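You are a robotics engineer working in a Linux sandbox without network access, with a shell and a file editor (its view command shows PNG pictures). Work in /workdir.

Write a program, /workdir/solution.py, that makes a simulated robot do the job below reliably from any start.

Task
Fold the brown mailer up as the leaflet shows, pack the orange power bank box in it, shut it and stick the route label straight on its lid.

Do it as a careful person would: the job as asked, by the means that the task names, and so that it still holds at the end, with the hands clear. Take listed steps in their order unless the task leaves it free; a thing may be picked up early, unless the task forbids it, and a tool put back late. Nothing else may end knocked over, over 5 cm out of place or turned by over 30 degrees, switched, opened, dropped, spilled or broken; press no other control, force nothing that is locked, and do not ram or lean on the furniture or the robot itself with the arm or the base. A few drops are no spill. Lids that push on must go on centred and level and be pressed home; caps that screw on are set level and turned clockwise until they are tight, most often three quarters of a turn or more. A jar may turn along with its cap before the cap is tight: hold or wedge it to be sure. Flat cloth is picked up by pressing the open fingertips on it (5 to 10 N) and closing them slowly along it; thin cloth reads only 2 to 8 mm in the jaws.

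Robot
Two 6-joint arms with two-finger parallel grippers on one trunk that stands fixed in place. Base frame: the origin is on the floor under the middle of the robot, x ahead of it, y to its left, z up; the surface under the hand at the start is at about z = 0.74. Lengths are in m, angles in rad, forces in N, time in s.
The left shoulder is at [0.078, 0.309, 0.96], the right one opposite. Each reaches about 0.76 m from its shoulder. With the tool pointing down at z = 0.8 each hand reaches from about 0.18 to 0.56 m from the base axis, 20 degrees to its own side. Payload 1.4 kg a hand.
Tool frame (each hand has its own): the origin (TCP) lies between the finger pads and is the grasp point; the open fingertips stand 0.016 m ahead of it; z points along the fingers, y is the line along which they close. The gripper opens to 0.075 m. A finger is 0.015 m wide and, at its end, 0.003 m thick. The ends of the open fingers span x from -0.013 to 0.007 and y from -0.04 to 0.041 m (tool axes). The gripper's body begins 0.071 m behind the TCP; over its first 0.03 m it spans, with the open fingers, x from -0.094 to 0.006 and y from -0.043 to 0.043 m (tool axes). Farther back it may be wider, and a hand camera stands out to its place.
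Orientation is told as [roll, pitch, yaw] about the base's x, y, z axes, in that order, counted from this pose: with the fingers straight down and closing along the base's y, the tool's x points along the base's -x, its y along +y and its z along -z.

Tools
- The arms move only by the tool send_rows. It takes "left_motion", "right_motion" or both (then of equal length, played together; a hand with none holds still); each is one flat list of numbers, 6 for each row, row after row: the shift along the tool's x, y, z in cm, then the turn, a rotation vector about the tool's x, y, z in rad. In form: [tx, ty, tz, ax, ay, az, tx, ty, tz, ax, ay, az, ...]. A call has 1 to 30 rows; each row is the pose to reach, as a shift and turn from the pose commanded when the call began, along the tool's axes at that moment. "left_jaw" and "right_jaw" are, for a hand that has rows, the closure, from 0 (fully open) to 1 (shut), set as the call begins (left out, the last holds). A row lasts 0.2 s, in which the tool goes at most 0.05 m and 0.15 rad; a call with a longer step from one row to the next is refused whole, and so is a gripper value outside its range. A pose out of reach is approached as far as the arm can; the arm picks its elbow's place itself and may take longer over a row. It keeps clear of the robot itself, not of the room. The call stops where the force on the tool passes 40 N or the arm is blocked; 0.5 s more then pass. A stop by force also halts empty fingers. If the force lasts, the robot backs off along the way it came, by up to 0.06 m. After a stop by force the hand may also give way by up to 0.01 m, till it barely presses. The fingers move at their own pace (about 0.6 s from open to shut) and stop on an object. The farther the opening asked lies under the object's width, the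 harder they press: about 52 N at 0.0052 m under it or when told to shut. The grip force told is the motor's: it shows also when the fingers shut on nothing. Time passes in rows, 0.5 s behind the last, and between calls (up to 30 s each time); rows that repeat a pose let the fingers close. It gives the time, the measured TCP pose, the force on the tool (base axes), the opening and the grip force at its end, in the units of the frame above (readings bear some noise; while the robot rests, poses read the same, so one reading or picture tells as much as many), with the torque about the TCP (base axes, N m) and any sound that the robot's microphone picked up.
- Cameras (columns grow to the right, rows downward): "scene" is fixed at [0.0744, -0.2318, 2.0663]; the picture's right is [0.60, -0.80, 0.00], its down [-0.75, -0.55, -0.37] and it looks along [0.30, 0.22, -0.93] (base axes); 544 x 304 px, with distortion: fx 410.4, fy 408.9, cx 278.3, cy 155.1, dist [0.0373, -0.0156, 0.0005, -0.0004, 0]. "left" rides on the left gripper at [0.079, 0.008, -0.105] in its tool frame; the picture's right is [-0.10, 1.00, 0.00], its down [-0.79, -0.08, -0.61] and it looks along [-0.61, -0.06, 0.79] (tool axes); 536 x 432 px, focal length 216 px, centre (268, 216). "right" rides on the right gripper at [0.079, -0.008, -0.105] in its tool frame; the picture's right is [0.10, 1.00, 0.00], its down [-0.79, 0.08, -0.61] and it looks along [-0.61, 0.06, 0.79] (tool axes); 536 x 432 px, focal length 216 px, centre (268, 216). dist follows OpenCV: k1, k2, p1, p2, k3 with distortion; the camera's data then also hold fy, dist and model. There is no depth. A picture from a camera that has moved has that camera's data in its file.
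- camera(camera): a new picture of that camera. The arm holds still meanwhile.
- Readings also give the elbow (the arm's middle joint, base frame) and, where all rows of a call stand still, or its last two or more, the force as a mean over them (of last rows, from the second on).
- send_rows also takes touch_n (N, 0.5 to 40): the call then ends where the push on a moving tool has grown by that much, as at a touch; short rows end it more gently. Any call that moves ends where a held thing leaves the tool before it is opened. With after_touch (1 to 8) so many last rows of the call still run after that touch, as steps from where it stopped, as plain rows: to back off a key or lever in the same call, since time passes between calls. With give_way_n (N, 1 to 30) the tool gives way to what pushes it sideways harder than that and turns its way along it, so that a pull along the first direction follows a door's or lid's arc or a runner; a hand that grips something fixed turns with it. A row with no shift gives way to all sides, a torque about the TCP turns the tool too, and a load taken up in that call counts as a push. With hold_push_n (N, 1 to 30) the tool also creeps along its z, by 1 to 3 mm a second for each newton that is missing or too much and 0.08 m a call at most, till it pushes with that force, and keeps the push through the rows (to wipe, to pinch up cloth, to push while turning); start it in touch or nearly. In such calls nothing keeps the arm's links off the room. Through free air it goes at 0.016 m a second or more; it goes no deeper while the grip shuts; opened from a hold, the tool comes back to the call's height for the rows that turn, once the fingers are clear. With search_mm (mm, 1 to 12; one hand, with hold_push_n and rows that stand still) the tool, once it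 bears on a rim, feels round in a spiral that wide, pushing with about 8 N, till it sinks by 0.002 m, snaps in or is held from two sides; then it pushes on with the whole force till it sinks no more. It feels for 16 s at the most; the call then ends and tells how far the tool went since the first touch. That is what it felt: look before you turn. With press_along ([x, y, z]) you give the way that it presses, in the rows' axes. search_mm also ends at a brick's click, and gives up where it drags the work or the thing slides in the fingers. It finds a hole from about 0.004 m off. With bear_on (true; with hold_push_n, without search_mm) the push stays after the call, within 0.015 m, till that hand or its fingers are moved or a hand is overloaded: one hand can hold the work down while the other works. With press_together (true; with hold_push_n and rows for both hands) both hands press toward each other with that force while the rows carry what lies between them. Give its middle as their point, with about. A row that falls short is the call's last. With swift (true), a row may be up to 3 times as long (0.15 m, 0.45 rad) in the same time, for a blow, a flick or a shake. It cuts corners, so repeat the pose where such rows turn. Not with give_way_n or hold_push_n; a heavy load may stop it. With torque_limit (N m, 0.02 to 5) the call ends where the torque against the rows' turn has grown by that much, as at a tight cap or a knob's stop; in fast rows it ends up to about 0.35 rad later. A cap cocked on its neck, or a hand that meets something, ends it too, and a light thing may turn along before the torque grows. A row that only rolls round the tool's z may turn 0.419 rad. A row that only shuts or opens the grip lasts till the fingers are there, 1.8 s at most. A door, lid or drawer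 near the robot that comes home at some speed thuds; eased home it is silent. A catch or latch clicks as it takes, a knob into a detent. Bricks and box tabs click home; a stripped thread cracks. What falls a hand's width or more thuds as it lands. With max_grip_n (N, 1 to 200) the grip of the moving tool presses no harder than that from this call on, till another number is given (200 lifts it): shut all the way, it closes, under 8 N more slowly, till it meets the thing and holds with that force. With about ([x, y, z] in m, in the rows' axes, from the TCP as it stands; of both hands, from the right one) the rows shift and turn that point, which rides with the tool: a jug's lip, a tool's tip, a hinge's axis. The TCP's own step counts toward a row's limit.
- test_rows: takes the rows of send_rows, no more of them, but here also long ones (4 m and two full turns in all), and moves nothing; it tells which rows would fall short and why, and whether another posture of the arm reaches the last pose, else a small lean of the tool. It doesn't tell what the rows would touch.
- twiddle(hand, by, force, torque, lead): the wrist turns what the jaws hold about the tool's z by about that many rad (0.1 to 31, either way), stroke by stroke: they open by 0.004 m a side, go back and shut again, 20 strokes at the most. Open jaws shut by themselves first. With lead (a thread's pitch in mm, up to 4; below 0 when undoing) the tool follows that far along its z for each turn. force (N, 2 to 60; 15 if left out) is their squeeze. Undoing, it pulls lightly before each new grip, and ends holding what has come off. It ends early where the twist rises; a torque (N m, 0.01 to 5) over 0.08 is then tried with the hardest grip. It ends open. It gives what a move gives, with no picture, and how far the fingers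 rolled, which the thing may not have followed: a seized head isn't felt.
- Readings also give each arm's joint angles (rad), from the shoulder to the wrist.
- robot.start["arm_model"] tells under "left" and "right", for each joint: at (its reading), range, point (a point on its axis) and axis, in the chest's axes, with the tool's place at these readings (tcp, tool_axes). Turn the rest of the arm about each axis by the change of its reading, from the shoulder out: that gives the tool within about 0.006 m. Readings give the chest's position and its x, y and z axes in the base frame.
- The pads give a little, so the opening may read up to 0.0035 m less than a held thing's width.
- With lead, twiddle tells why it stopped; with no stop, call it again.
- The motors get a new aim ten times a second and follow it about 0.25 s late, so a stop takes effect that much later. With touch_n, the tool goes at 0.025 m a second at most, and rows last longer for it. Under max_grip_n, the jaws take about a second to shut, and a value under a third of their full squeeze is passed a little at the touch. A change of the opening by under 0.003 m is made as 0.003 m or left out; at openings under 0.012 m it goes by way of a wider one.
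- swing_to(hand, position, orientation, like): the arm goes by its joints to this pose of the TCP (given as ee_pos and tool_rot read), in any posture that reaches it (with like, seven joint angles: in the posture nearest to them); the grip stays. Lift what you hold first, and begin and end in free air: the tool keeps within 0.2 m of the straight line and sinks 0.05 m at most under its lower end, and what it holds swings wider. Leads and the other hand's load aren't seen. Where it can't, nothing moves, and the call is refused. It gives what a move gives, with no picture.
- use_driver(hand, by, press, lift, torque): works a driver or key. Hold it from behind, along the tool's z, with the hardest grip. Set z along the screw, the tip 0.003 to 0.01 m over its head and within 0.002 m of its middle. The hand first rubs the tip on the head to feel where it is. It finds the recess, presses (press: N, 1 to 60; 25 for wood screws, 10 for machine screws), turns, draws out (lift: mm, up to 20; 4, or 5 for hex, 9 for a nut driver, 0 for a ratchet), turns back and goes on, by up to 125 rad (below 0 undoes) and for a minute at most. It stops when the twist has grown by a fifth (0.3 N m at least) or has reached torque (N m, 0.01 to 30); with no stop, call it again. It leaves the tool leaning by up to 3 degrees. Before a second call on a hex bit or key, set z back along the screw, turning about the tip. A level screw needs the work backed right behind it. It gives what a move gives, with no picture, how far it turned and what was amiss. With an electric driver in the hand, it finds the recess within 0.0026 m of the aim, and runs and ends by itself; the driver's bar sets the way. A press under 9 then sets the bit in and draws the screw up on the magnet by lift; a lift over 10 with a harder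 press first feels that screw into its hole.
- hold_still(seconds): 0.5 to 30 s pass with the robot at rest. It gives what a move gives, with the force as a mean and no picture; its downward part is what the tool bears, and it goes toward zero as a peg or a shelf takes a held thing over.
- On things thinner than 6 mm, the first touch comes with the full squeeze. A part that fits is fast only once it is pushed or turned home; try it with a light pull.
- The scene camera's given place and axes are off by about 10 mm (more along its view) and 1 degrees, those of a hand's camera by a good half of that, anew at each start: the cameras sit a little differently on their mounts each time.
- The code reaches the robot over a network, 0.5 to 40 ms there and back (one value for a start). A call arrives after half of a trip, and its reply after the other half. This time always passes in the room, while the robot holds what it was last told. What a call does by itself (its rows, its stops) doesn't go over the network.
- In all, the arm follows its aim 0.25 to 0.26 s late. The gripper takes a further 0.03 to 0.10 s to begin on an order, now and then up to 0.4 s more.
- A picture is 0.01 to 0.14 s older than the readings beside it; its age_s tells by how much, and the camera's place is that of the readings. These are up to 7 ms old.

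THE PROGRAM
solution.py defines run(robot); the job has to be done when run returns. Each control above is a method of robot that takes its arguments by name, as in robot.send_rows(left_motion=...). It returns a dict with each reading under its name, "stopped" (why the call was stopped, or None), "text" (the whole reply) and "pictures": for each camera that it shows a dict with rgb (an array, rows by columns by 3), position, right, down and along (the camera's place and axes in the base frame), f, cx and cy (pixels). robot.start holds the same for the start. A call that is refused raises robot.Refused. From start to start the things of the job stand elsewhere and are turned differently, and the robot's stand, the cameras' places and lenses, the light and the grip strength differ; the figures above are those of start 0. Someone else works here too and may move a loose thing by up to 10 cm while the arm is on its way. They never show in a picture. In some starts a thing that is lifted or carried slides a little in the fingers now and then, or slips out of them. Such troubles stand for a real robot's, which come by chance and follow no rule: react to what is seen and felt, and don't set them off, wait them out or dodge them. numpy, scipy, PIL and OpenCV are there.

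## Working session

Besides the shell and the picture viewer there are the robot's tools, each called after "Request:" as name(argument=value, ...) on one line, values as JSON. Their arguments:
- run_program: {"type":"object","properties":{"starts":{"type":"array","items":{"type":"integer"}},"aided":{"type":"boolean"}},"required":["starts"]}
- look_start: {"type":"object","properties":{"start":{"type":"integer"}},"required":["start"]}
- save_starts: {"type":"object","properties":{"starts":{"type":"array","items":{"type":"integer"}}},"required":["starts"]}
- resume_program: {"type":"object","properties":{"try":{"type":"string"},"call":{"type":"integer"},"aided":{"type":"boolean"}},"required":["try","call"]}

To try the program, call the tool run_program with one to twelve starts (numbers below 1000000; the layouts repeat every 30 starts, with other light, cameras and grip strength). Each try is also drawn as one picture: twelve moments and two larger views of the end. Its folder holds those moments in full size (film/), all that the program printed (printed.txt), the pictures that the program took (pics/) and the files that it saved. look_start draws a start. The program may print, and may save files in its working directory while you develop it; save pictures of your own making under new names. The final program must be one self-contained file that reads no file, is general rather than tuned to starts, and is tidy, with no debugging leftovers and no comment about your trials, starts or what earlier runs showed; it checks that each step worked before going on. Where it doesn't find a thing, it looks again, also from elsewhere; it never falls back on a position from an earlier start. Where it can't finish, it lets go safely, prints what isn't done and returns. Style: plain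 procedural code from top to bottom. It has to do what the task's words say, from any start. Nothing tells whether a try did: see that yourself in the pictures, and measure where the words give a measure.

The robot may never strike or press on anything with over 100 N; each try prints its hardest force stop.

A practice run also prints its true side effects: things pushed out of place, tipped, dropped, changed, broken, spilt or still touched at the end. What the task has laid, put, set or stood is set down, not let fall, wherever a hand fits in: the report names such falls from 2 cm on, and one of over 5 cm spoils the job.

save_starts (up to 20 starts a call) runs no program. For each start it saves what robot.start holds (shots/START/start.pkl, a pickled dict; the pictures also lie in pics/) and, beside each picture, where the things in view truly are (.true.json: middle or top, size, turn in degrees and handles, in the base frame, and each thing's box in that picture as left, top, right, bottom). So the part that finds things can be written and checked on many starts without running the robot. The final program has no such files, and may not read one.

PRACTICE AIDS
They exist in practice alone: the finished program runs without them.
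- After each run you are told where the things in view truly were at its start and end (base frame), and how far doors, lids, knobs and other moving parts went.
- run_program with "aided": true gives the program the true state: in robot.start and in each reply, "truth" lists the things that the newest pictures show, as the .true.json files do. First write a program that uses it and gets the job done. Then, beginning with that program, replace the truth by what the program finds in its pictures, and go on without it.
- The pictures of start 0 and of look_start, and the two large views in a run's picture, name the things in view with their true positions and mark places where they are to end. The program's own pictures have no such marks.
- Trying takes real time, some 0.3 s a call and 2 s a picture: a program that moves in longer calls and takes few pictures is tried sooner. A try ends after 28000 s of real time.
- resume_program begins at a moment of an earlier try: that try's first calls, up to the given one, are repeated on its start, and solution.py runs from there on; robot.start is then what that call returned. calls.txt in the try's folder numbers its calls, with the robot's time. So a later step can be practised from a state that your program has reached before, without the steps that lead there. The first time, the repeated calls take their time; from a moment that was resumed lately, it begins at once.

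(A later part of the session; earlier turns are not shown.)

```bash
cd /workdir; wc -l src/*.py harness.py
```

```text
   207 src/a_geometry.py
   151 src/b_arm.py
   310 src/c_motion.py
   323 src/d_vision.py
    94 src/e_room.py
   153 src/f_calibrate.py
   183 src/g_observe.py
   231 src/h_carry.py
   155 src/i_walls.py
   208 src/j_sides.py
   101 src/k_bank.py
   188 src/l_lid.py
   107 src/m_label.py
    50 src/n_run.py
   116 harness.py
  2577 total
```

```bash
cd /workdir; cat src/a_*.py src/b_*.py src/c_*.py
```

```text
"""Fold the mailer, pack the power bank in it, shut it and stick the label on its lid.

Lengths are in mm and forces in N. Joint angles are in rad, all other angles in degrees.
"""
import functools
import itertools
import re
from types import SimpleNamespace

import cv2
import numpy as np
from scipy.ndimage import map_coordinates
from scipy.optimize import least_squares
from scipy.sparse import csr_matrix
from scipy.sparse.csgraph import dijkstra
from scipy.spatial.transform import Rotation

HANDS = ('left', 'right')
OTHER = {'left': 'right', 'right': 'left'}
TABLE = 740.0
X, Y, Z = np.eye(3)

# What the program knows about the robot and the room; run() fills it in.
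S = SimpleNamespace()


class Failed(Exception):
    """A step did not work."""


# ---------------------------------------------------------------- geometry

def cos(degrees):
    return np.cos(np.radians(degrees))


def sin(degrees):
    return np.sin(np.radians(degrees))


def tan(degrees):
    return np.tan(np.radians(degrees))


def unit(v):
    return np.asarray(v, float) / np.linalg.norm(v, axis=-1, keepdims=True)


def wrap(degrees, period=360):
    return (degrees + period / 2) % period - period / 2


def from_rotvec(v):
    return Rotation.from_rotvec(v).as_matrix()


def to_rotvec(R):
    return Rotation.from_matrix(R).as_rotvec()


def spin(axis, radians):
    """Rotation matrices about a unit axis, for one angle or many."""
    K = np.array([[0, -axis[2], axis[1]], [axis[2], 0, -axis[0]], [-axis[1], axis[0], 0]])
    a = np.asarray(radians, float)[..., None, None]
    return np.eye(3) + np.sin(a) * K + (1 - np.cos(a)) * (K @ K)


def turn(axis, degrees):
    return spin(axis, np.radians(degrees))


def pose(p, R=np.eye(3)):
    p = np.asarray(p, float)
    T = np.zeros(np.broadcast_shapes(p.shape[:-1], R.shape[:-2]) + (4, 4))
    T[..., :3, :3], T[..., :3, 3], T[..., 3, 3] = R, p, 1
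    return T


def on_table(x, y, yaw):
    return pose(np.stack(np.broadcast_arrays(x, y, TABLE), -1), turn(Z, yaw))


def yaw_of(T):
    return np.degrees(np.arctan2(T[1, 0], T[0, 0]))


def inverse(T):
    return np.linalg.inv(T)


def apply(T, points):
    return np.asarray(points, float) @ np.swapaxes(T[..., :3, :3], -1, -2) + (
        T[..., None, :3, 3] if np.ndim(points) > 1 else T[..., :3, 3])


def rotated(R, v):
    return (R @ v[..., None])[..., 0]


def nudged(T, twist):
    """T shifted and turned about its own origin, along the base axes."""
    return pose(T[:3, 3] + twist[:3], from_rotvec(twist[3:]) @ T[:3, :3])


def difference(A, B):
    """The twist that nudges B into A."""
    return np.r_[A[:3, 3] - B[:3, 3], to_rotvec(A[:3, :3] @ B[:3, :3].T)]


def pointing(fingers, camera_side, roll=0):
    """Tool axes from the way the fingers point and the side that the camera is on, before a roll."""
    z = unit(fingers)
    y = unit(np.cross(z, camera_side))
    y = y * cos(roll) + np.cross(z, y) * sin(roll)
    return np.stack(np.broadcast_arrays(np.cross(y, z), y, z), -1)


def mix(a, b, share):
    return a + (b - a) * share


# ---------------------------------------------------------------- the mailer's shape
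# Mailer frame: origin under the middle of its base, x to its right, y toward the lid.
# A name ending in + or - is the panel on the +x or -x side.

CARD = 3.0


def both_sides(half):
    return half + [(-x, y) for x, y in reversed(half) if x]


def list_panels():
    """Each panel: its parent, a point on its crease, the way it points when flat, its outline."""
    panels = {
        'base': (None, (0, 0), (0, 1), both_sides([(88.2, -51.5), (88.2, 51.5)])),
        'front': ('base', (0, -51.5), (0, -1),
                  both_sides([(0, -100.5), (7.5, -103.5), (11, -111.2), (85, -111.2), (85, -51.5)])),
        'back': ('base', (0, 51.5), (0, 1), both_sides([(85, 51.5), (85, 110.5)])),
        'lid': ('back', (0, 110.5), (0, 1), both_sides([(76.8, 110.5), (76.8, 210.2)])),
        'tuck': ('lid', (0, 210.2), (0, 1),
                 both_sides([(72.3, 210.2), (72.3, 243), (69.5, 253), (61.5, 261), (50, 264.3)])),
    }
    ear = [(85, 54.8), (128, 54.8), (132.3, 59), (132.3, 93.5), (107.5, 108), (85, 108.8)]
    for mark, s in (('+', 1), ('-', -1)):
        for name, parent, crease, outline in (
                ('front ear', 'front', (85, -81.8), [(x, -y) for x, y in reversed(ear)]),
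                ('back ear', 'back', (85, 81.8), ear),
                ('outer', 'base', (88.2, 0), [(88.2, -53.3), (147.2, -53.3), (147.2, 53.3), (88.2, 53.3)]),
                ('top', 'outer' + mark, (147.2, 0), [(147.2, -49.3), (154, -49.3), (154, 49.3), (147.2, 49.3)]),
                ('inner', 'top' + mark, (154, 0), [(154, -49), (210.8, -46.3), (210.8, -10), (213.8, -8),
                                                   (213.8, 8), (210.8, 10), (210.8, 46.3), (154, 49)]),
                ('wing', 'lid', (76.8, 171), [(76.8, 112.5), (85, 114.5), (94.5, 118.8), (103, 124.8), (112, 134),
                                              (120, 145), (126.7, 156), (126.7, 186.5), (76.8, 204.2)])):
            panels[name + mark] = (parent, (s * crease[0], crease[1]), (s, 0), [(s * x, y) for x, y in outline[::s]])
    return panels


PANELS = list_panels()
NAMES = list(PANELS)
CREASE = {name: np.array([*panel[1], CARD / 2]) for name, panel in PANELS.items()}
OUTWARD = {name: np.array([*panel[2], 0.0]) for name, panel in PANELS.items()}
CREASE_FRAME = {name: pose(CREASE[name], np.array([out, np.cross(Z, out), Z]).T) for name, out in OUTWARD.items()}
OUTLINE = {name: np.array([(x, y, CARD / 2) for x, y in panel[3]]) for name, panel in PANELS.items()}
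MIDDLE = {name: pose((points.min(0) + points.max(0)) / 2) for name, points in OUTLINE.items()}
HALF = {name: (np.ptp(points, axis=0) + CARD * Z) / 2 for name, points in OUTLINE.items()}
FLAT = {name: 0.0 for name in NAMES[1:]}
SIGN = {'+': 1, '-': -1}
OPPOSITE = {'+': '-', '-': '+'}


def mailer(box, folds):
    """The mailer at a pose with its creases at some angles, and each panel's way from the flat blank to its place."""
    poses = {'base': box}
    for name in NAMES[1:]:
        poses[name] = poses[PANELS[name][0]] @ hinge(name, folds[name])
    return SimpleNamespace(box=box, folds=folds, poses=poses)


@functools.lru_cache(2000)
def hinge(name, degrees):
    R = turn(np.cross(OUTWARD[name], Z), degrees)
    return pose(CREASE[name] - R @ CREASE[name], R)


def folded(m, folds):
    return mailer(m.box, {**m.folds, **folds})


def moved(m, box):
    return mailer(box, m.folds)


def crease_frame(m, name):
    """At a panel's crease: x along the panel when flat, y along the crease, z the way it folds."""
    return m.poses[PANELS[name][0]] @ CREASE_FRAME[name]


def blocks_of(m, *kinds):
    """Thin blocks, each a pose and half sizes, for all panels or those of some kinds."""
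    return [(m.poses[name] @ MIDDLE[name], HALF[name]) for name in NAMES if not kinds or name.rstrip('+-') in kinds]


def corners_of(m):
    return np.vstack([apply(m.poses[name], OUTLINE[name]) for name in NAMES])


# ---------------------------------------------------------------- the arms

SIDE = {'left': -1, 'right': 1}
FOOT = {hand: pose([60, -300 * SIDE[hand], 960]) for hand in HANDS}
JOINTS = [0, 1, 3, 4, 5, 6]
LOW = np.array([-2.58, -1.53, 0.04, -1.53, 0.04, -2.05])
HIGH = np.array([3.01, 2.05, 2.85, 1.53, 3.10, 2.05])
LINKS = np.array([(20, 0, 0), (0, 0, 264), (-60, 0, 245), (0, 0, 74), (0, 0, 0), (44, 0, 166.3)])
STIFFNESS = np.array([80, 80, 80, 10, 10, 10]) * 1e3       # of the motors, N mm / rad
SAG = np.array([0, 1.3, 1.3, 10, 8, 10]) * 1e-6            # of the gears behind them, rad / (N mm)
BACKLASH = np.array([2, 1.5, 0.7, 1.3, 2.8, 1.7]) * 1e-3
FRICTION = np.array([9, 24, 18, 21, 20, 17]) * 1e-3        # how far a moving joint trails its aim
DOWN = np.diag([-1.0, 1.0, -1.0])
TIP = np.array([0, 0, 16.0])
OPEN = 75.0


def chain(hand, q):
    """The tool's pose, the joints' axes and a point on each, for one posture or many."""
    s, foot = SIDE[hand], S.arm[hand].foot
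    q = np.asarray(q, float) - [0, 0, 0, 0, np.pi / 2, 0]
    R, p = foot[:3, :3], np.broadcast_to(foot[:3, 3], q.shape[:-1] + (3,))
    axes, points = [], []
    for j, axis in enumerate((s * Z, Y, Y, Y, s * X, s * Z)):
        R = R @ spin(axis, q[..., j])
        axes.append(R @ axis)
        points.append(p)
        p = p + R @ LINKS[j]
    return pose(p, R), np.stack(axes, -2), np.stack(points, -2)


def forward(hand, q):
    return chain(hand, q)[0]


def posture(hand, T):
    """Joint angles for tool poses; NaN where the arm is too short."""
    s, T = SIDE[hand], inverse(S.arm[hand].foot) @ T
    wrist = T[..., :3, 3] - T[..., :3, :3] @ LINKS[5]
    yaw = np.arctan2(wrist[..., 1], wrist[..., 0])
    R = spin(Z, -yaw) @ T[..., :3, :3]
    pitch = np.arctan2(R[..., 0, 2], R[..., 2, 2]) % (2 * np.pi)
    out = np.hypot(wrist[..., 0], wrist[..., 1]) - LINKS[0, 0] - LINKS[3, 2] * np.sin(pitch)
    up = wrist[..., 2] - LINKS[3, 2] * np.cos(pitch)
    upper, fore = np.linalg.norm(LINKS[1:3], axis=1)
    with np.errstate(invalid='ignore'):
        bend = np.arccos((out ** 2 + up ** 2 - upper ** 2 - fore ** 2) / (2 * upper * fore))
    shoulder = np.arctan2(out, up) - np.arctan2(fore * np.sin(bend), upper + fore * np.cos(bend))
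    elbow = bend + np.arctan2(-LINKS[2, 0], LINKS[2, 2])
    return np.stack([s * yaw, shoulder, elbow, pitch - shoulder - elbow,
                     np.pi / 2 - s * np.arcsin(np.clip(R[..., 1, 2], -1, 1)),
                     s * np.arctan2(R[..., 1, 0], R[..., 1, 1])], -1)


def told_pose(hand, q):
    """The pose that the robot reports, or must be told, for motor angles."""
    return FOOT[hand] @ inverse(S.arm[hand].foot) @ forward(hand, q)


def motor_angles(hand, told):
    return posture(hand, S.arm[hand].foot @ inverse(FOOT[hand]) @ told)


def joint_margin(q):
    """How far postures keep from the joints' ends, in rad; below 0 if out of reach."""
    return np.nan_to_num(np.minimum(q - LOW, HIGH - q), nan=-1).min(-1)


def load_torques(axes, points, place, force):
    return (axes * np.cross(place[..., None, :] - points, np.asarray(force, float)[..., None, :])).sum(-1)


def weight_torques(hand, q):
    T, axes, points = chain(hand, q)
    total = 0
    for weight, last_joint, place in ((11.8, 1, (points[..., 1, :] + points[..., 2, :]) / 2),
                                      (9.8, 2, (points[..., 2, :] + points[..., 3, :]) / 2),
                                      (4.9, 4, points[..., 4, :]), (7.8, 5, apply(T, [-35, 0, -100]))):
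        total = total + load_torques(axes, points, place, -weight * Z) * (np.arange(6) <= last_joint)
    return total


def misreading(hand, q):
    """True joint angles less the motors' readings."""
    return S.arm[hand].zero + S.arm[hand].sag * weight_torques(hand, q)


def tool_pose(hand):
    """Where the tool truly is."""
    arm = S.arm[hand]
    lag = arm.aim + arm.lead - arm.read
    strain = np.sign(lag) * BACKLASH + SAG * STIFFNESS * (lag - np.clip(lag, -arm.friction, arm.friction))
    return forward(hand, arm.read + misreading(hand, arm.read) - strain)


# ---------------------------------------------------------------- keeping clear

FINGER_BALLS = np.array([(0, 2, 11, 5.5), (-2, 3, -4, 8), (-14, 3, -6, 7), (-3, 5, -24, 11), (-26, 5, -24, 11),
                         (-4, 10, -45, 13), (-30, 10, -45, 13), (-56, 10, -48, 12), (-85, 10, -57, 12)], float)
PALM_BALLS = np.array([(x, y, -80, 19) for x in (-12, -46, -80) for y in (-25, 0, 25)] + [
    (-44, 0, -112, 34), (-44, 0, -145, 34), (-44, 0, -172, 38), (79, 0, -105, 18), (45, 0, -118, 13),
    (15, 0, -115, 13)], float)

NO_LOAD = np.zeros((0, 4))

TRUNK = [(pose([0, 0, 600]), np.array([168, 480, 262])), (pose([-50, 0, 1000]), np.array([110, 130, 400])),
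         (pose([60, 300, 900]), np.array([66, 66, 110])), (pose([60, -300, 900]), np.array([66, 66, 110]))]


def arm_balls(hand, q, gap):
    """Centres and radii of balls that cover fingers, palm, camera and arm. The two fingertips come first."""
    T, axes, points = chain(hand, q)
    fingers = [(x, s * (y + gap / 2), z, r) for x, y, z, r in FINGER_BALLS for s in (1, -1)]
    balls = np.vstack([fingers, PALM_BALLS, S.arm[hand].load])
    elbow, wrist = points[..., 2:3, :], points[..., 3:4, :]
    forearm = elbow + (wrist - elbow) * np.linspace(0, 1, 6)[:, None]
    motor = points[..., 4:5, :] + SIDE[hand] * axes[..., 4:5, :] * np.array([[-70], [39]])
    return np.concatenate([apply(T, balls[:, :3]), motor, forearm], -2), np.r_[balls[:, 3], 40, 29, [38] * 6]


def balls_now(hand):
    return arm_balls(hand, S.arm[hand].q, S.arm[hand].gap)


def gap_to_blocks(balls, blocks):
    """For each posture, the least distance from the balls to any of the blocks."""
    centres, radii = balls
    if not blocks:
        return np.full(centres.shape[:-2], 1e3)
    poses, halves = (np.array(part) for part in zip(*blocks))
    axes = poses[:, :3, :3].transpose(1, 2, 0).reshape(3, -1)
    origins = np.einsum('bi,bij->jb', poses[:, :3, 3], poses[:, :3, :3])
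    beyond = np.abs((centres @ axes).reshape(*centres.shape[:-1], 3, -1) - origins) - halves.T
    distance = np.sqrt((np.maximum(beyond, 0) ** 2).sum(-2)) + np.minimum(beyond.max(-2), 0)
    return (distance.min(-1) - radii).min(-1)


def gap_to_balls(balls, others):
    a, b = balls[0], np.swapaxes(others[0], -1, -2)
    distance = np.sqrt(np.abs((a * a).sum(-1)[..., None] + (b * b).sum(-2)[..., None, :] - 2 * a @ b))
    return (distance - balls[1][:, None] - others[1]).min((-1, -2))


def gap_to_table(balls):
    return (balls[0][..., 2] - balls[1]).min(-1) - TABLE


def gap_to_trunk(balls):
    return gap_to_blocks(balls, TRUNK)


# ---------------------------------------------------------------- moving

def way(p, R, tip=TIP, push=(0, 0, 0)):
    """A waypoint: the tool's point `tip` lies at p, its axes are R, and it bears on things with `push`."""
    return SimpleNamespace(p=np.array(p, float), R=R, tip=np.array(tip, float), push=np.array(push, float))


def placed(frame, ways):
    """Waypoints given in a frame, in the base frame."""
    R = frame[..., :3, :3]
    return [way(frame[..., :3, 3] + rotated(R, w.p), R @ w.R, w.tip, rotated(R, w.push)) for w in ways]


def shifted(w, by=0, back=0):
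    """A waypoint without its push, shifted, and drawn back along the fingers."""
    return way(w.p + by - back * w.R[..., 2], w.R, w.tip)


def way_now(hand):
    T = forward(hand, S.arm[hand].q)
    return way(apply(T, TIP), T[:3, :3])


def pose_of(w):
    return pose(w.p - rotated(w.R, w.tip), w.R)


def take_readings(reply):
    for hand in HANDS:
        arm = S.arm[hand]
        R = Rotation.from_euler('xyz', reply[hand + '_tool_rot']).as_matrix() @ DOWN
        arm.read = motor_angles(hand, pose(np.array(reply[hand + '_ee_pos']) * 1e3, R))
        if not np.abs(arm.read - np.array(reply[hand + '_joint angles'])[JOINTS]).max() < 0.004:
            arm.read = np.array(reply[hand + '_joint angles'])[JOINTS]
        arm.gap, arm.squeeze = reply[hand + '_finger_gap'] * 1e3, reply[hand + '_finger_force']
    S.clicks += 'click' in reply['text']


def restart_from_readings(hand, command=None):
    """Plan on from where the arm is; `command` is the pose that it was last told, if not that same one."""
    arm = S.arm[hand]
    arm.command = told_pose(hand, arm.read) if command is None else command
    arm.aim, arm.lead = arm.read, np.nan_to_num(motor_angles(hand, arm.command) - arm.read)
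    arm.q, arm.push, arm.extra = arm.read + misreading(hand, arm.read), np.zeros(3), 0


def send(aims, jaws=None, **options):
    """Run the motors through lists of aims, leading each joint by the lag that its friction causes."""
    poses, sources = {hand: [S.arm[hand].command] for hand in aims}, []
    for k in range(len(next(iter(aims.values())))):
        steps = {}
        for hand in aims:
            arm, change = S.arm[hand], aims[hand][k] - S.arm[hand].aim
            arm.lead = np.where(np.abs(change) > 3e-4, np.sign(change) * (arm.friction + BACKLASH), arm.lead)
            arm.aim = aims[hand][k]
            steps[hand] = difference(told_pose(hand, np.clip(arm.aim + arm.lead, LOW, HIGH)), poses[hand][-1])
        rows = 1 + int(max(max(np.linalg.norm(d[:3]) / 48, np.linalg.norm(d[3:]) / 0.145) for d in steps.values()))
        sources += [k] * rows
        for hand, step in steps.items():
            poses[hand] += [nudged(poses[hand][-1], step * (i + 1) / rows) for i in range(rows)]
    for first in range(0, len(sources), 30):
        call = dict(options)
        for hand in aims:
            batch = inverse(S.arm[hand].command) @ np.array(poses[hand][1:][first:first + 30])
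            S.arm[hand].command = poses[hand][1:][first:first + 30][-1]
            call[hand + '_motion'] = np.c_[batch[:, :3, 3] / 10, to_rotvec(batch[:, :3, :3])].ravel().tolist()
            if hand in (jaws or {}):
                call[hand + '_jaw'] = float(1 - jaws[hand] / OPEN)
        reply = S.robot.send_rows(**call)
        take_readings(reply)
        if reply['stopped'] or 'out of reach' in reply['text']:
            halted = [hand for hand in HANDS if hand in aims or f'({hand} hand)' in (reply['stopped'] or '')]
            for hand in halted:
                S.arm[hand].command, S.arm[hand].lost = told_pose(hand, S.arm[hand].read), True
            cut = re.search(r'row (\d+).*held thing left', reply['stopped'] or '')
            if cut and not any(S.arm[hand].busy and f'({hand} hand)' in reply['stopped'] for hand in HANDS):
                return send({hand: aims[hand][sources[first + int(cut[1]) - 1]:] for hand in aims}, jaws, **options)
            for hand in halted:
                restart_from_readings(hand)
            raise Failed(reply['stopped'] or 'the arm fell short of a pose')


def motor_aims(hand, q, tip=TIP, push=(0, 0, 0)):
    """What the motors must read for the arm to take postures and push there."""
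    T, axes, points = chain(hand, q)
    return q - misreading(hand, q) + load_torques(axes, points, apply(T, tip), push) * (1 / STIFFNESS + SAG)


def move(ways, speed=100, jaws=None, insist=False, **options):
    """Move one or both hands in straight lines through lists of waypoints; speed is in mm a second.

    With `insist`, the hands go on making up for what drive() has found them to lack.
    """
    for hand in ways:
        S.arm[hand].extra = S.arm[hand].extra * insist
    aims = {hand: [] for hand in ways}
    state = {hand: (S.arm[hand].q, S.arm[hand].push) for hand in ways}
    for i in range(max(map(len, ways.values()))):
        legs, rows = {}, 1
        for hand in ways:
            w, (q, push) = ways[hand][min(i, len(ways[hand]) - 1)], state[hand]
            begin = forward(hand, q) @ pose(w.tip)
            step = difference(pose(w.p, w.R), begin)
            legs[hand] = (w, begin, step, push)
            rows = max(rows, np.linalg.norm(step[:3]) / (0.2 * speed), np.linalg.norm(step[3:]) / 0.08,
                       np.linalg.norm(w.push - push) / 4)
        shares = np.linspace(0, 1, int(np.ceil(rows - 1e-3)) + 1)[1:]
        for hand, (w, begin, step, push) in legs.items():
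            q = posture(hand, np.array([nudged(begin, step * t) for t in shares]) @ pose(-w.tip))
            if joint_margin(q).min() < -0.03:
                raise Failed(f'the {hand} hand cannot reach {np.round(w.p)}')
            aims[hand] += list(motor_aims(hand, q, w.tip, push + (w.push - push) * shares[:, None]) + S.arm[hand].extra)
            state[hand] = (q[-1], w.push)
    for hand in ways:
        S.arm[hand].q, S.arm[hand].push = state[hand]
    send(aims, jaws, **options)


def drive(ways, most=20, speed=60):
    """Go through waypoints against a springy load, making up after each for what an arm lacks, by `most` mm at most."""
    for step in zip(*ways.values()):
        move({hand: [w] for hand, w in zip(ways, step)}, speed, insist=True)
        for hand, w in zip(ways, step):
            arm = S.arm[hand]
            extra = arm.extra + 0.8 * (arm.q - posture(hand, tool_pose(hand)))
            arm.extra = extra * min(1, most / max(np.linalg.norm(apply(forward(hand, arm.q + extra), w.tip) - w.p), 1))


def set_jaws(hand, gap, force=None):
    options = {} if force is None else {'max_grip_n': force}
    send({hand: [S.arm[hand].aim]}, {hand: gap}, **options)


def wait(seconds):
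    take_readings(S.robot.hold_still(seconds=seconds))


def settle(hand, tolerance=1.0):
    """In free air, take out what the arm still lacks to its aim."""
    arm = S.arm[hand]
    for _ in range(3):
        lacking = arm.aim - arm.read
        if np.linalg.norm(apply(forward(hand, arm.aim), TIP) - apply(forward(hand, arm.read), TIP)) < tolerance:
            return
        overshot = (lacking * arm.lead < 0) & (np.abs(lacking) > 0.003)
        arm.lead = np.where(lacking * arm.lead > 0, arm.lead + lacking, np.where(overshot, -(arm.lead + lacking), arm.lead))
        send({hand: [arm.aim]})


def clearance(hand, q, gap, blocks):
    """How far postures keep from the table, the trunk, the other arm and the blocks."""
    balls = arm_balls(hand, q, gap)
    return np.minimum.reduce([gap_to_table(balls), gap_to_trunk(balls) - 10, gap_to_blocks(balls, blocks),
                              gap_to_balls(balls, balls_now(OTHER[hand])) - 8])


def joint_path(hand, corners, per_row=1):
    """Postures along straight lines in joint space, so many to a row."""
    path = []
    for a, b in zip(corners, corners[1:]):
        probe = forward(hand, np.linspace(a, b, 9))
        length = np.linalg.norm(np.diff(probe[:, :3, 3], axis=0), axis=1).sum()
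        rows = int(max(length / 38, np.linalg.norm(b - a) / 0.13)) + 1
        path += list(np.linspace(a, b, rows * per_row + 1)[1:])


def stopovers(hand, begin, goal, count):
    """Random postures above and behind those on the direct way between two."""
    random = np.random.default_rng(S.failures)
    T = forward(hand, begin + (goal - begin) * np.clip(random.uniform(-1, 2, (count, 1)), 0, 1))
    fingers, spread = T[:, :3, 2], random.uniform(0.1, 1, (count, 1))
    shift = spread * (Z * random.uniform(0, 300, (count, 1)) + random.normal(0, 50, (count, 3)))
    tilt = spread * (np.cross(Z, fingers) * random.random((count, 1)) + random.normal(0, 0.25, (count, 3)))
    q = posture(hand, pose(T[:, :3, 3] + shift - fingers * random.uniform(0, 90, (count, 1)), from_rotvec(tilt) @ T[:, :3, :3]))
    return q[joint_margin(q) > 0.05]


def free_path(hand, goal, gap, blocks):
    """A short path in joint space that keeps 25 mm clear, or near its two ends as far as they do."""
    ends = np.array([S.arm[hand].q, goal])
    room, places = clearance(hand, ends, gap, blocks), forward(hand, ends)[:, :3, 3]

    def is_free(q, gain):
        away = np.linalg.norm(forward(hand, q)[:, None, :3, 3] - places, axis=-1)
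        return clearance(hand, q, gap, blocks) >= np.minimum(25, (room - 2 + gain * away).min(1))

    for count, gain in ((100, 0.1), (200, 0.03), (400, 0)):
        nodes = stopovers(hand, *ends, count)
        nodes = np.vstack([ends, nodes[is_free(nodes, 2 * gain)]])
        cost = np.linalg.norm(nodes[:, None] - nodes, axis=-1) ** 1.2 + 0.4
        checked = set()
        for _ in range(400):
            lengths, toward = dijkstra(cost, indices=1, return_predecessors=True)
            if lengths[0] > 100:
                break
            route = [0]
            while route[-1] != 1:
                route.append(toward[route[-1]])
            for leg in set(zip(route, route[1:])) - checked:
                if is_free(joint_path(hand, nodes[list(leg)], 3), gain).all():
                    checked.add(leg)
                else:
                    cost[leg] = cost[leg[::-1]] = 1e3
            if checked >= set(zip(route, route[1:])):
                return joint_path(hand, nodes[route])
    raise Failed(f'the {hand} hand has no free way')


def travel(hand, goal, gap=None):
    """Bring a hand through free air to a posture, and its jaws to an opening."""
    arm = S.arm[hand]
    if joint_margin(goal) < -0.03:
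        raise Failed(f'the {hand} hand cannot reach its goal')
    path = free_path(hand, goal, max(arm.gap, gap or 0), obstacles() + blocks_of(S.mailer))
    arm.q, arm.push, arm.extra = goal, np.zeros(3), 0
    send({hand: list(motor_aims(hand, np.vstack([path, goal])))}, None if gap is None else {hand: gap})
    if arm.lost:
        command_anew(hand)


def command_anew(hand):
    """After a call that was cut short, make sure of the commanded pose again by naming one."""
    T = told_pose(hand, S.arm[hand].aim)
    take_readings(S.robot.swing_to(hand=hand, position=(T[:3, 3] / 1e3).tolist(), orientation=Rotation.from_matrix(
        T[:3, :3] @ DOWN).as_euler('xyz').tolist(), like=np.insert(S.arm[hand].aim, 2, 0).tolist()))
    restart_from_readings(hand, T)
    S.arm[hand].lost = False


def parking(hand):
    return posture(hand, pose([200, -500 * SIDE[hand], 990], pointing(-Z, [-1, SIDE[hand] * 0.6, 0])))


def park(hand, gap=None):
    if np.abs(S.arm[hand].q - parking(hand)).max() > 0.15:
        travel(hand, parking(hand), gap)


def obstacles():
    return list(S.things.values())


# ---------------------------------------------------------------- planning

def ease(hand, ways, gap=0, blocks=(), other=None, at=None):
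    """The room that a hand has along waypoints: in its joints, and to the trunk, things, blocks and the other arm.

    The fingertips may touch the table and the blocks, and the hand may come close to the thing that it is `at`.
    Waypoints may hold many variants; each gets its own number.
    """
    q = posture(hand, np.array(np.broadcast_arrays(*map(pose_of, ways))).reshape(len(ways), -1, 4, 4))
    aims = motor_aims(hand, q, TIP, np.array(np.broadcast_arrays(*[w.push for w in ways])).reshape(len(ways), -1, 3))
    balls, told = arm_balls(hand, q, gap), arm_balls(hand, aims, gap)
    body = (balls[0][..., 6:, :], balls[1][6:])
    rooms = [150 * joint_margin(q), 150 * joint_margin(aims), 50 * (q[..., 2] - 0.55), gap_to_trunk(told) - 8,
             gap_to_table(body) + 8, gap_to_blocks(body, blocks) + 8]
    rooms += [gap_to_blocks(balls, [block]) + (12 if name == at else -5) for name, block in S.things.items()]
    if other:
        rooms += [gap_to_balls(balls, other) - 8, gap_to_balls(told, other) - 16]
    room = np.nan_to_num(np.min(np.broadcast_arrays(*rooms), 0), nan=-150)
    return room.min(0) - 2 * np.log(np.exp((room.min(0) - room) / 10).mean(0))


def balls_at(hand, w, gap):
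    """Balls that cover an arm at a waypoint, both where it is and where it is told to be."""
    q = posture(hand, pose_of(w))
    centres, radii = arm_balls(hand, np.array([q, motor_aims(hand, q, w.tip, w.push)]), gap)
    return np.vstack(centres), np.tile(radii, 2)


def search(rooms, rounds=10, **options):
    """Pick the options that leave the most room. Each is a list of values, or a tuple: least, most liked and most.

    rooms(**options) gets a column of values for each option, and gives some rooms for each row; the least counts.
    """
    random = np.random.default_rng(S.failures)
    smooth = np.array([isinstance(option, tuple) for option in options.values()])
    liked = np.array([(o[1] - o[0]) / (o[2] - o[0]) if isinstance(o, tuple) else 0 for o in options.values()])

    def values(shares):
        return {name: mix(o[0], o[2], share) if isinstance(o, tuple) else np.array(o)[(share * len(o)).astype(int)]
                for (name, o), share in zip(options.items(), shares)}

    fresh, pool = random.random((120, len(options))), np.zeros((0, len(options) + 2))
    fresh[:16, smooth] = liked[smooth]
    for _ in range(rounds):
        room = np.min(np.broadcast_arrays(*rooms(**values(fresh.T[..., None])), fresh[:, 0] + 25), 0)
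        merit = np.minimum(room, 25) - 6 * np.abs(fresh - liked)[:, smooth].sum(1)
        pool = np.vstack([pool, np.c_[merit, room, fresh]])
        pool = pool[np.argsort(-pool[:, 0])[:14]]
        if pool[0, 0] > 24:
            break
        a, b, c = pool[random.integers([[6], [14], [14]], size=(3, 40)), 2:]
        fresh = np.where(smooth, np.clip(a + 0.6 * (b - c) + random.normal(0, 0.04, a.shape), 0, 1), a)
    return SimpleNamespace(room=pool[0, 1], merit=pool[0, 0], options=values(pool[0, 2:]))


def best_hand(planner, m):
    """The hand for which planner(m, hand) gives the better plan, and that plan."""
    return max(((hand, planner(m, hand)) for hand in HANDS), key=lambda choice: choice[1].merit)


def agreed(plan):
    """A plan's options, if it leaves enough room."""
    if plan.room < -6:
        raise Failed('there is no room for the hand')
    return plan.options
```

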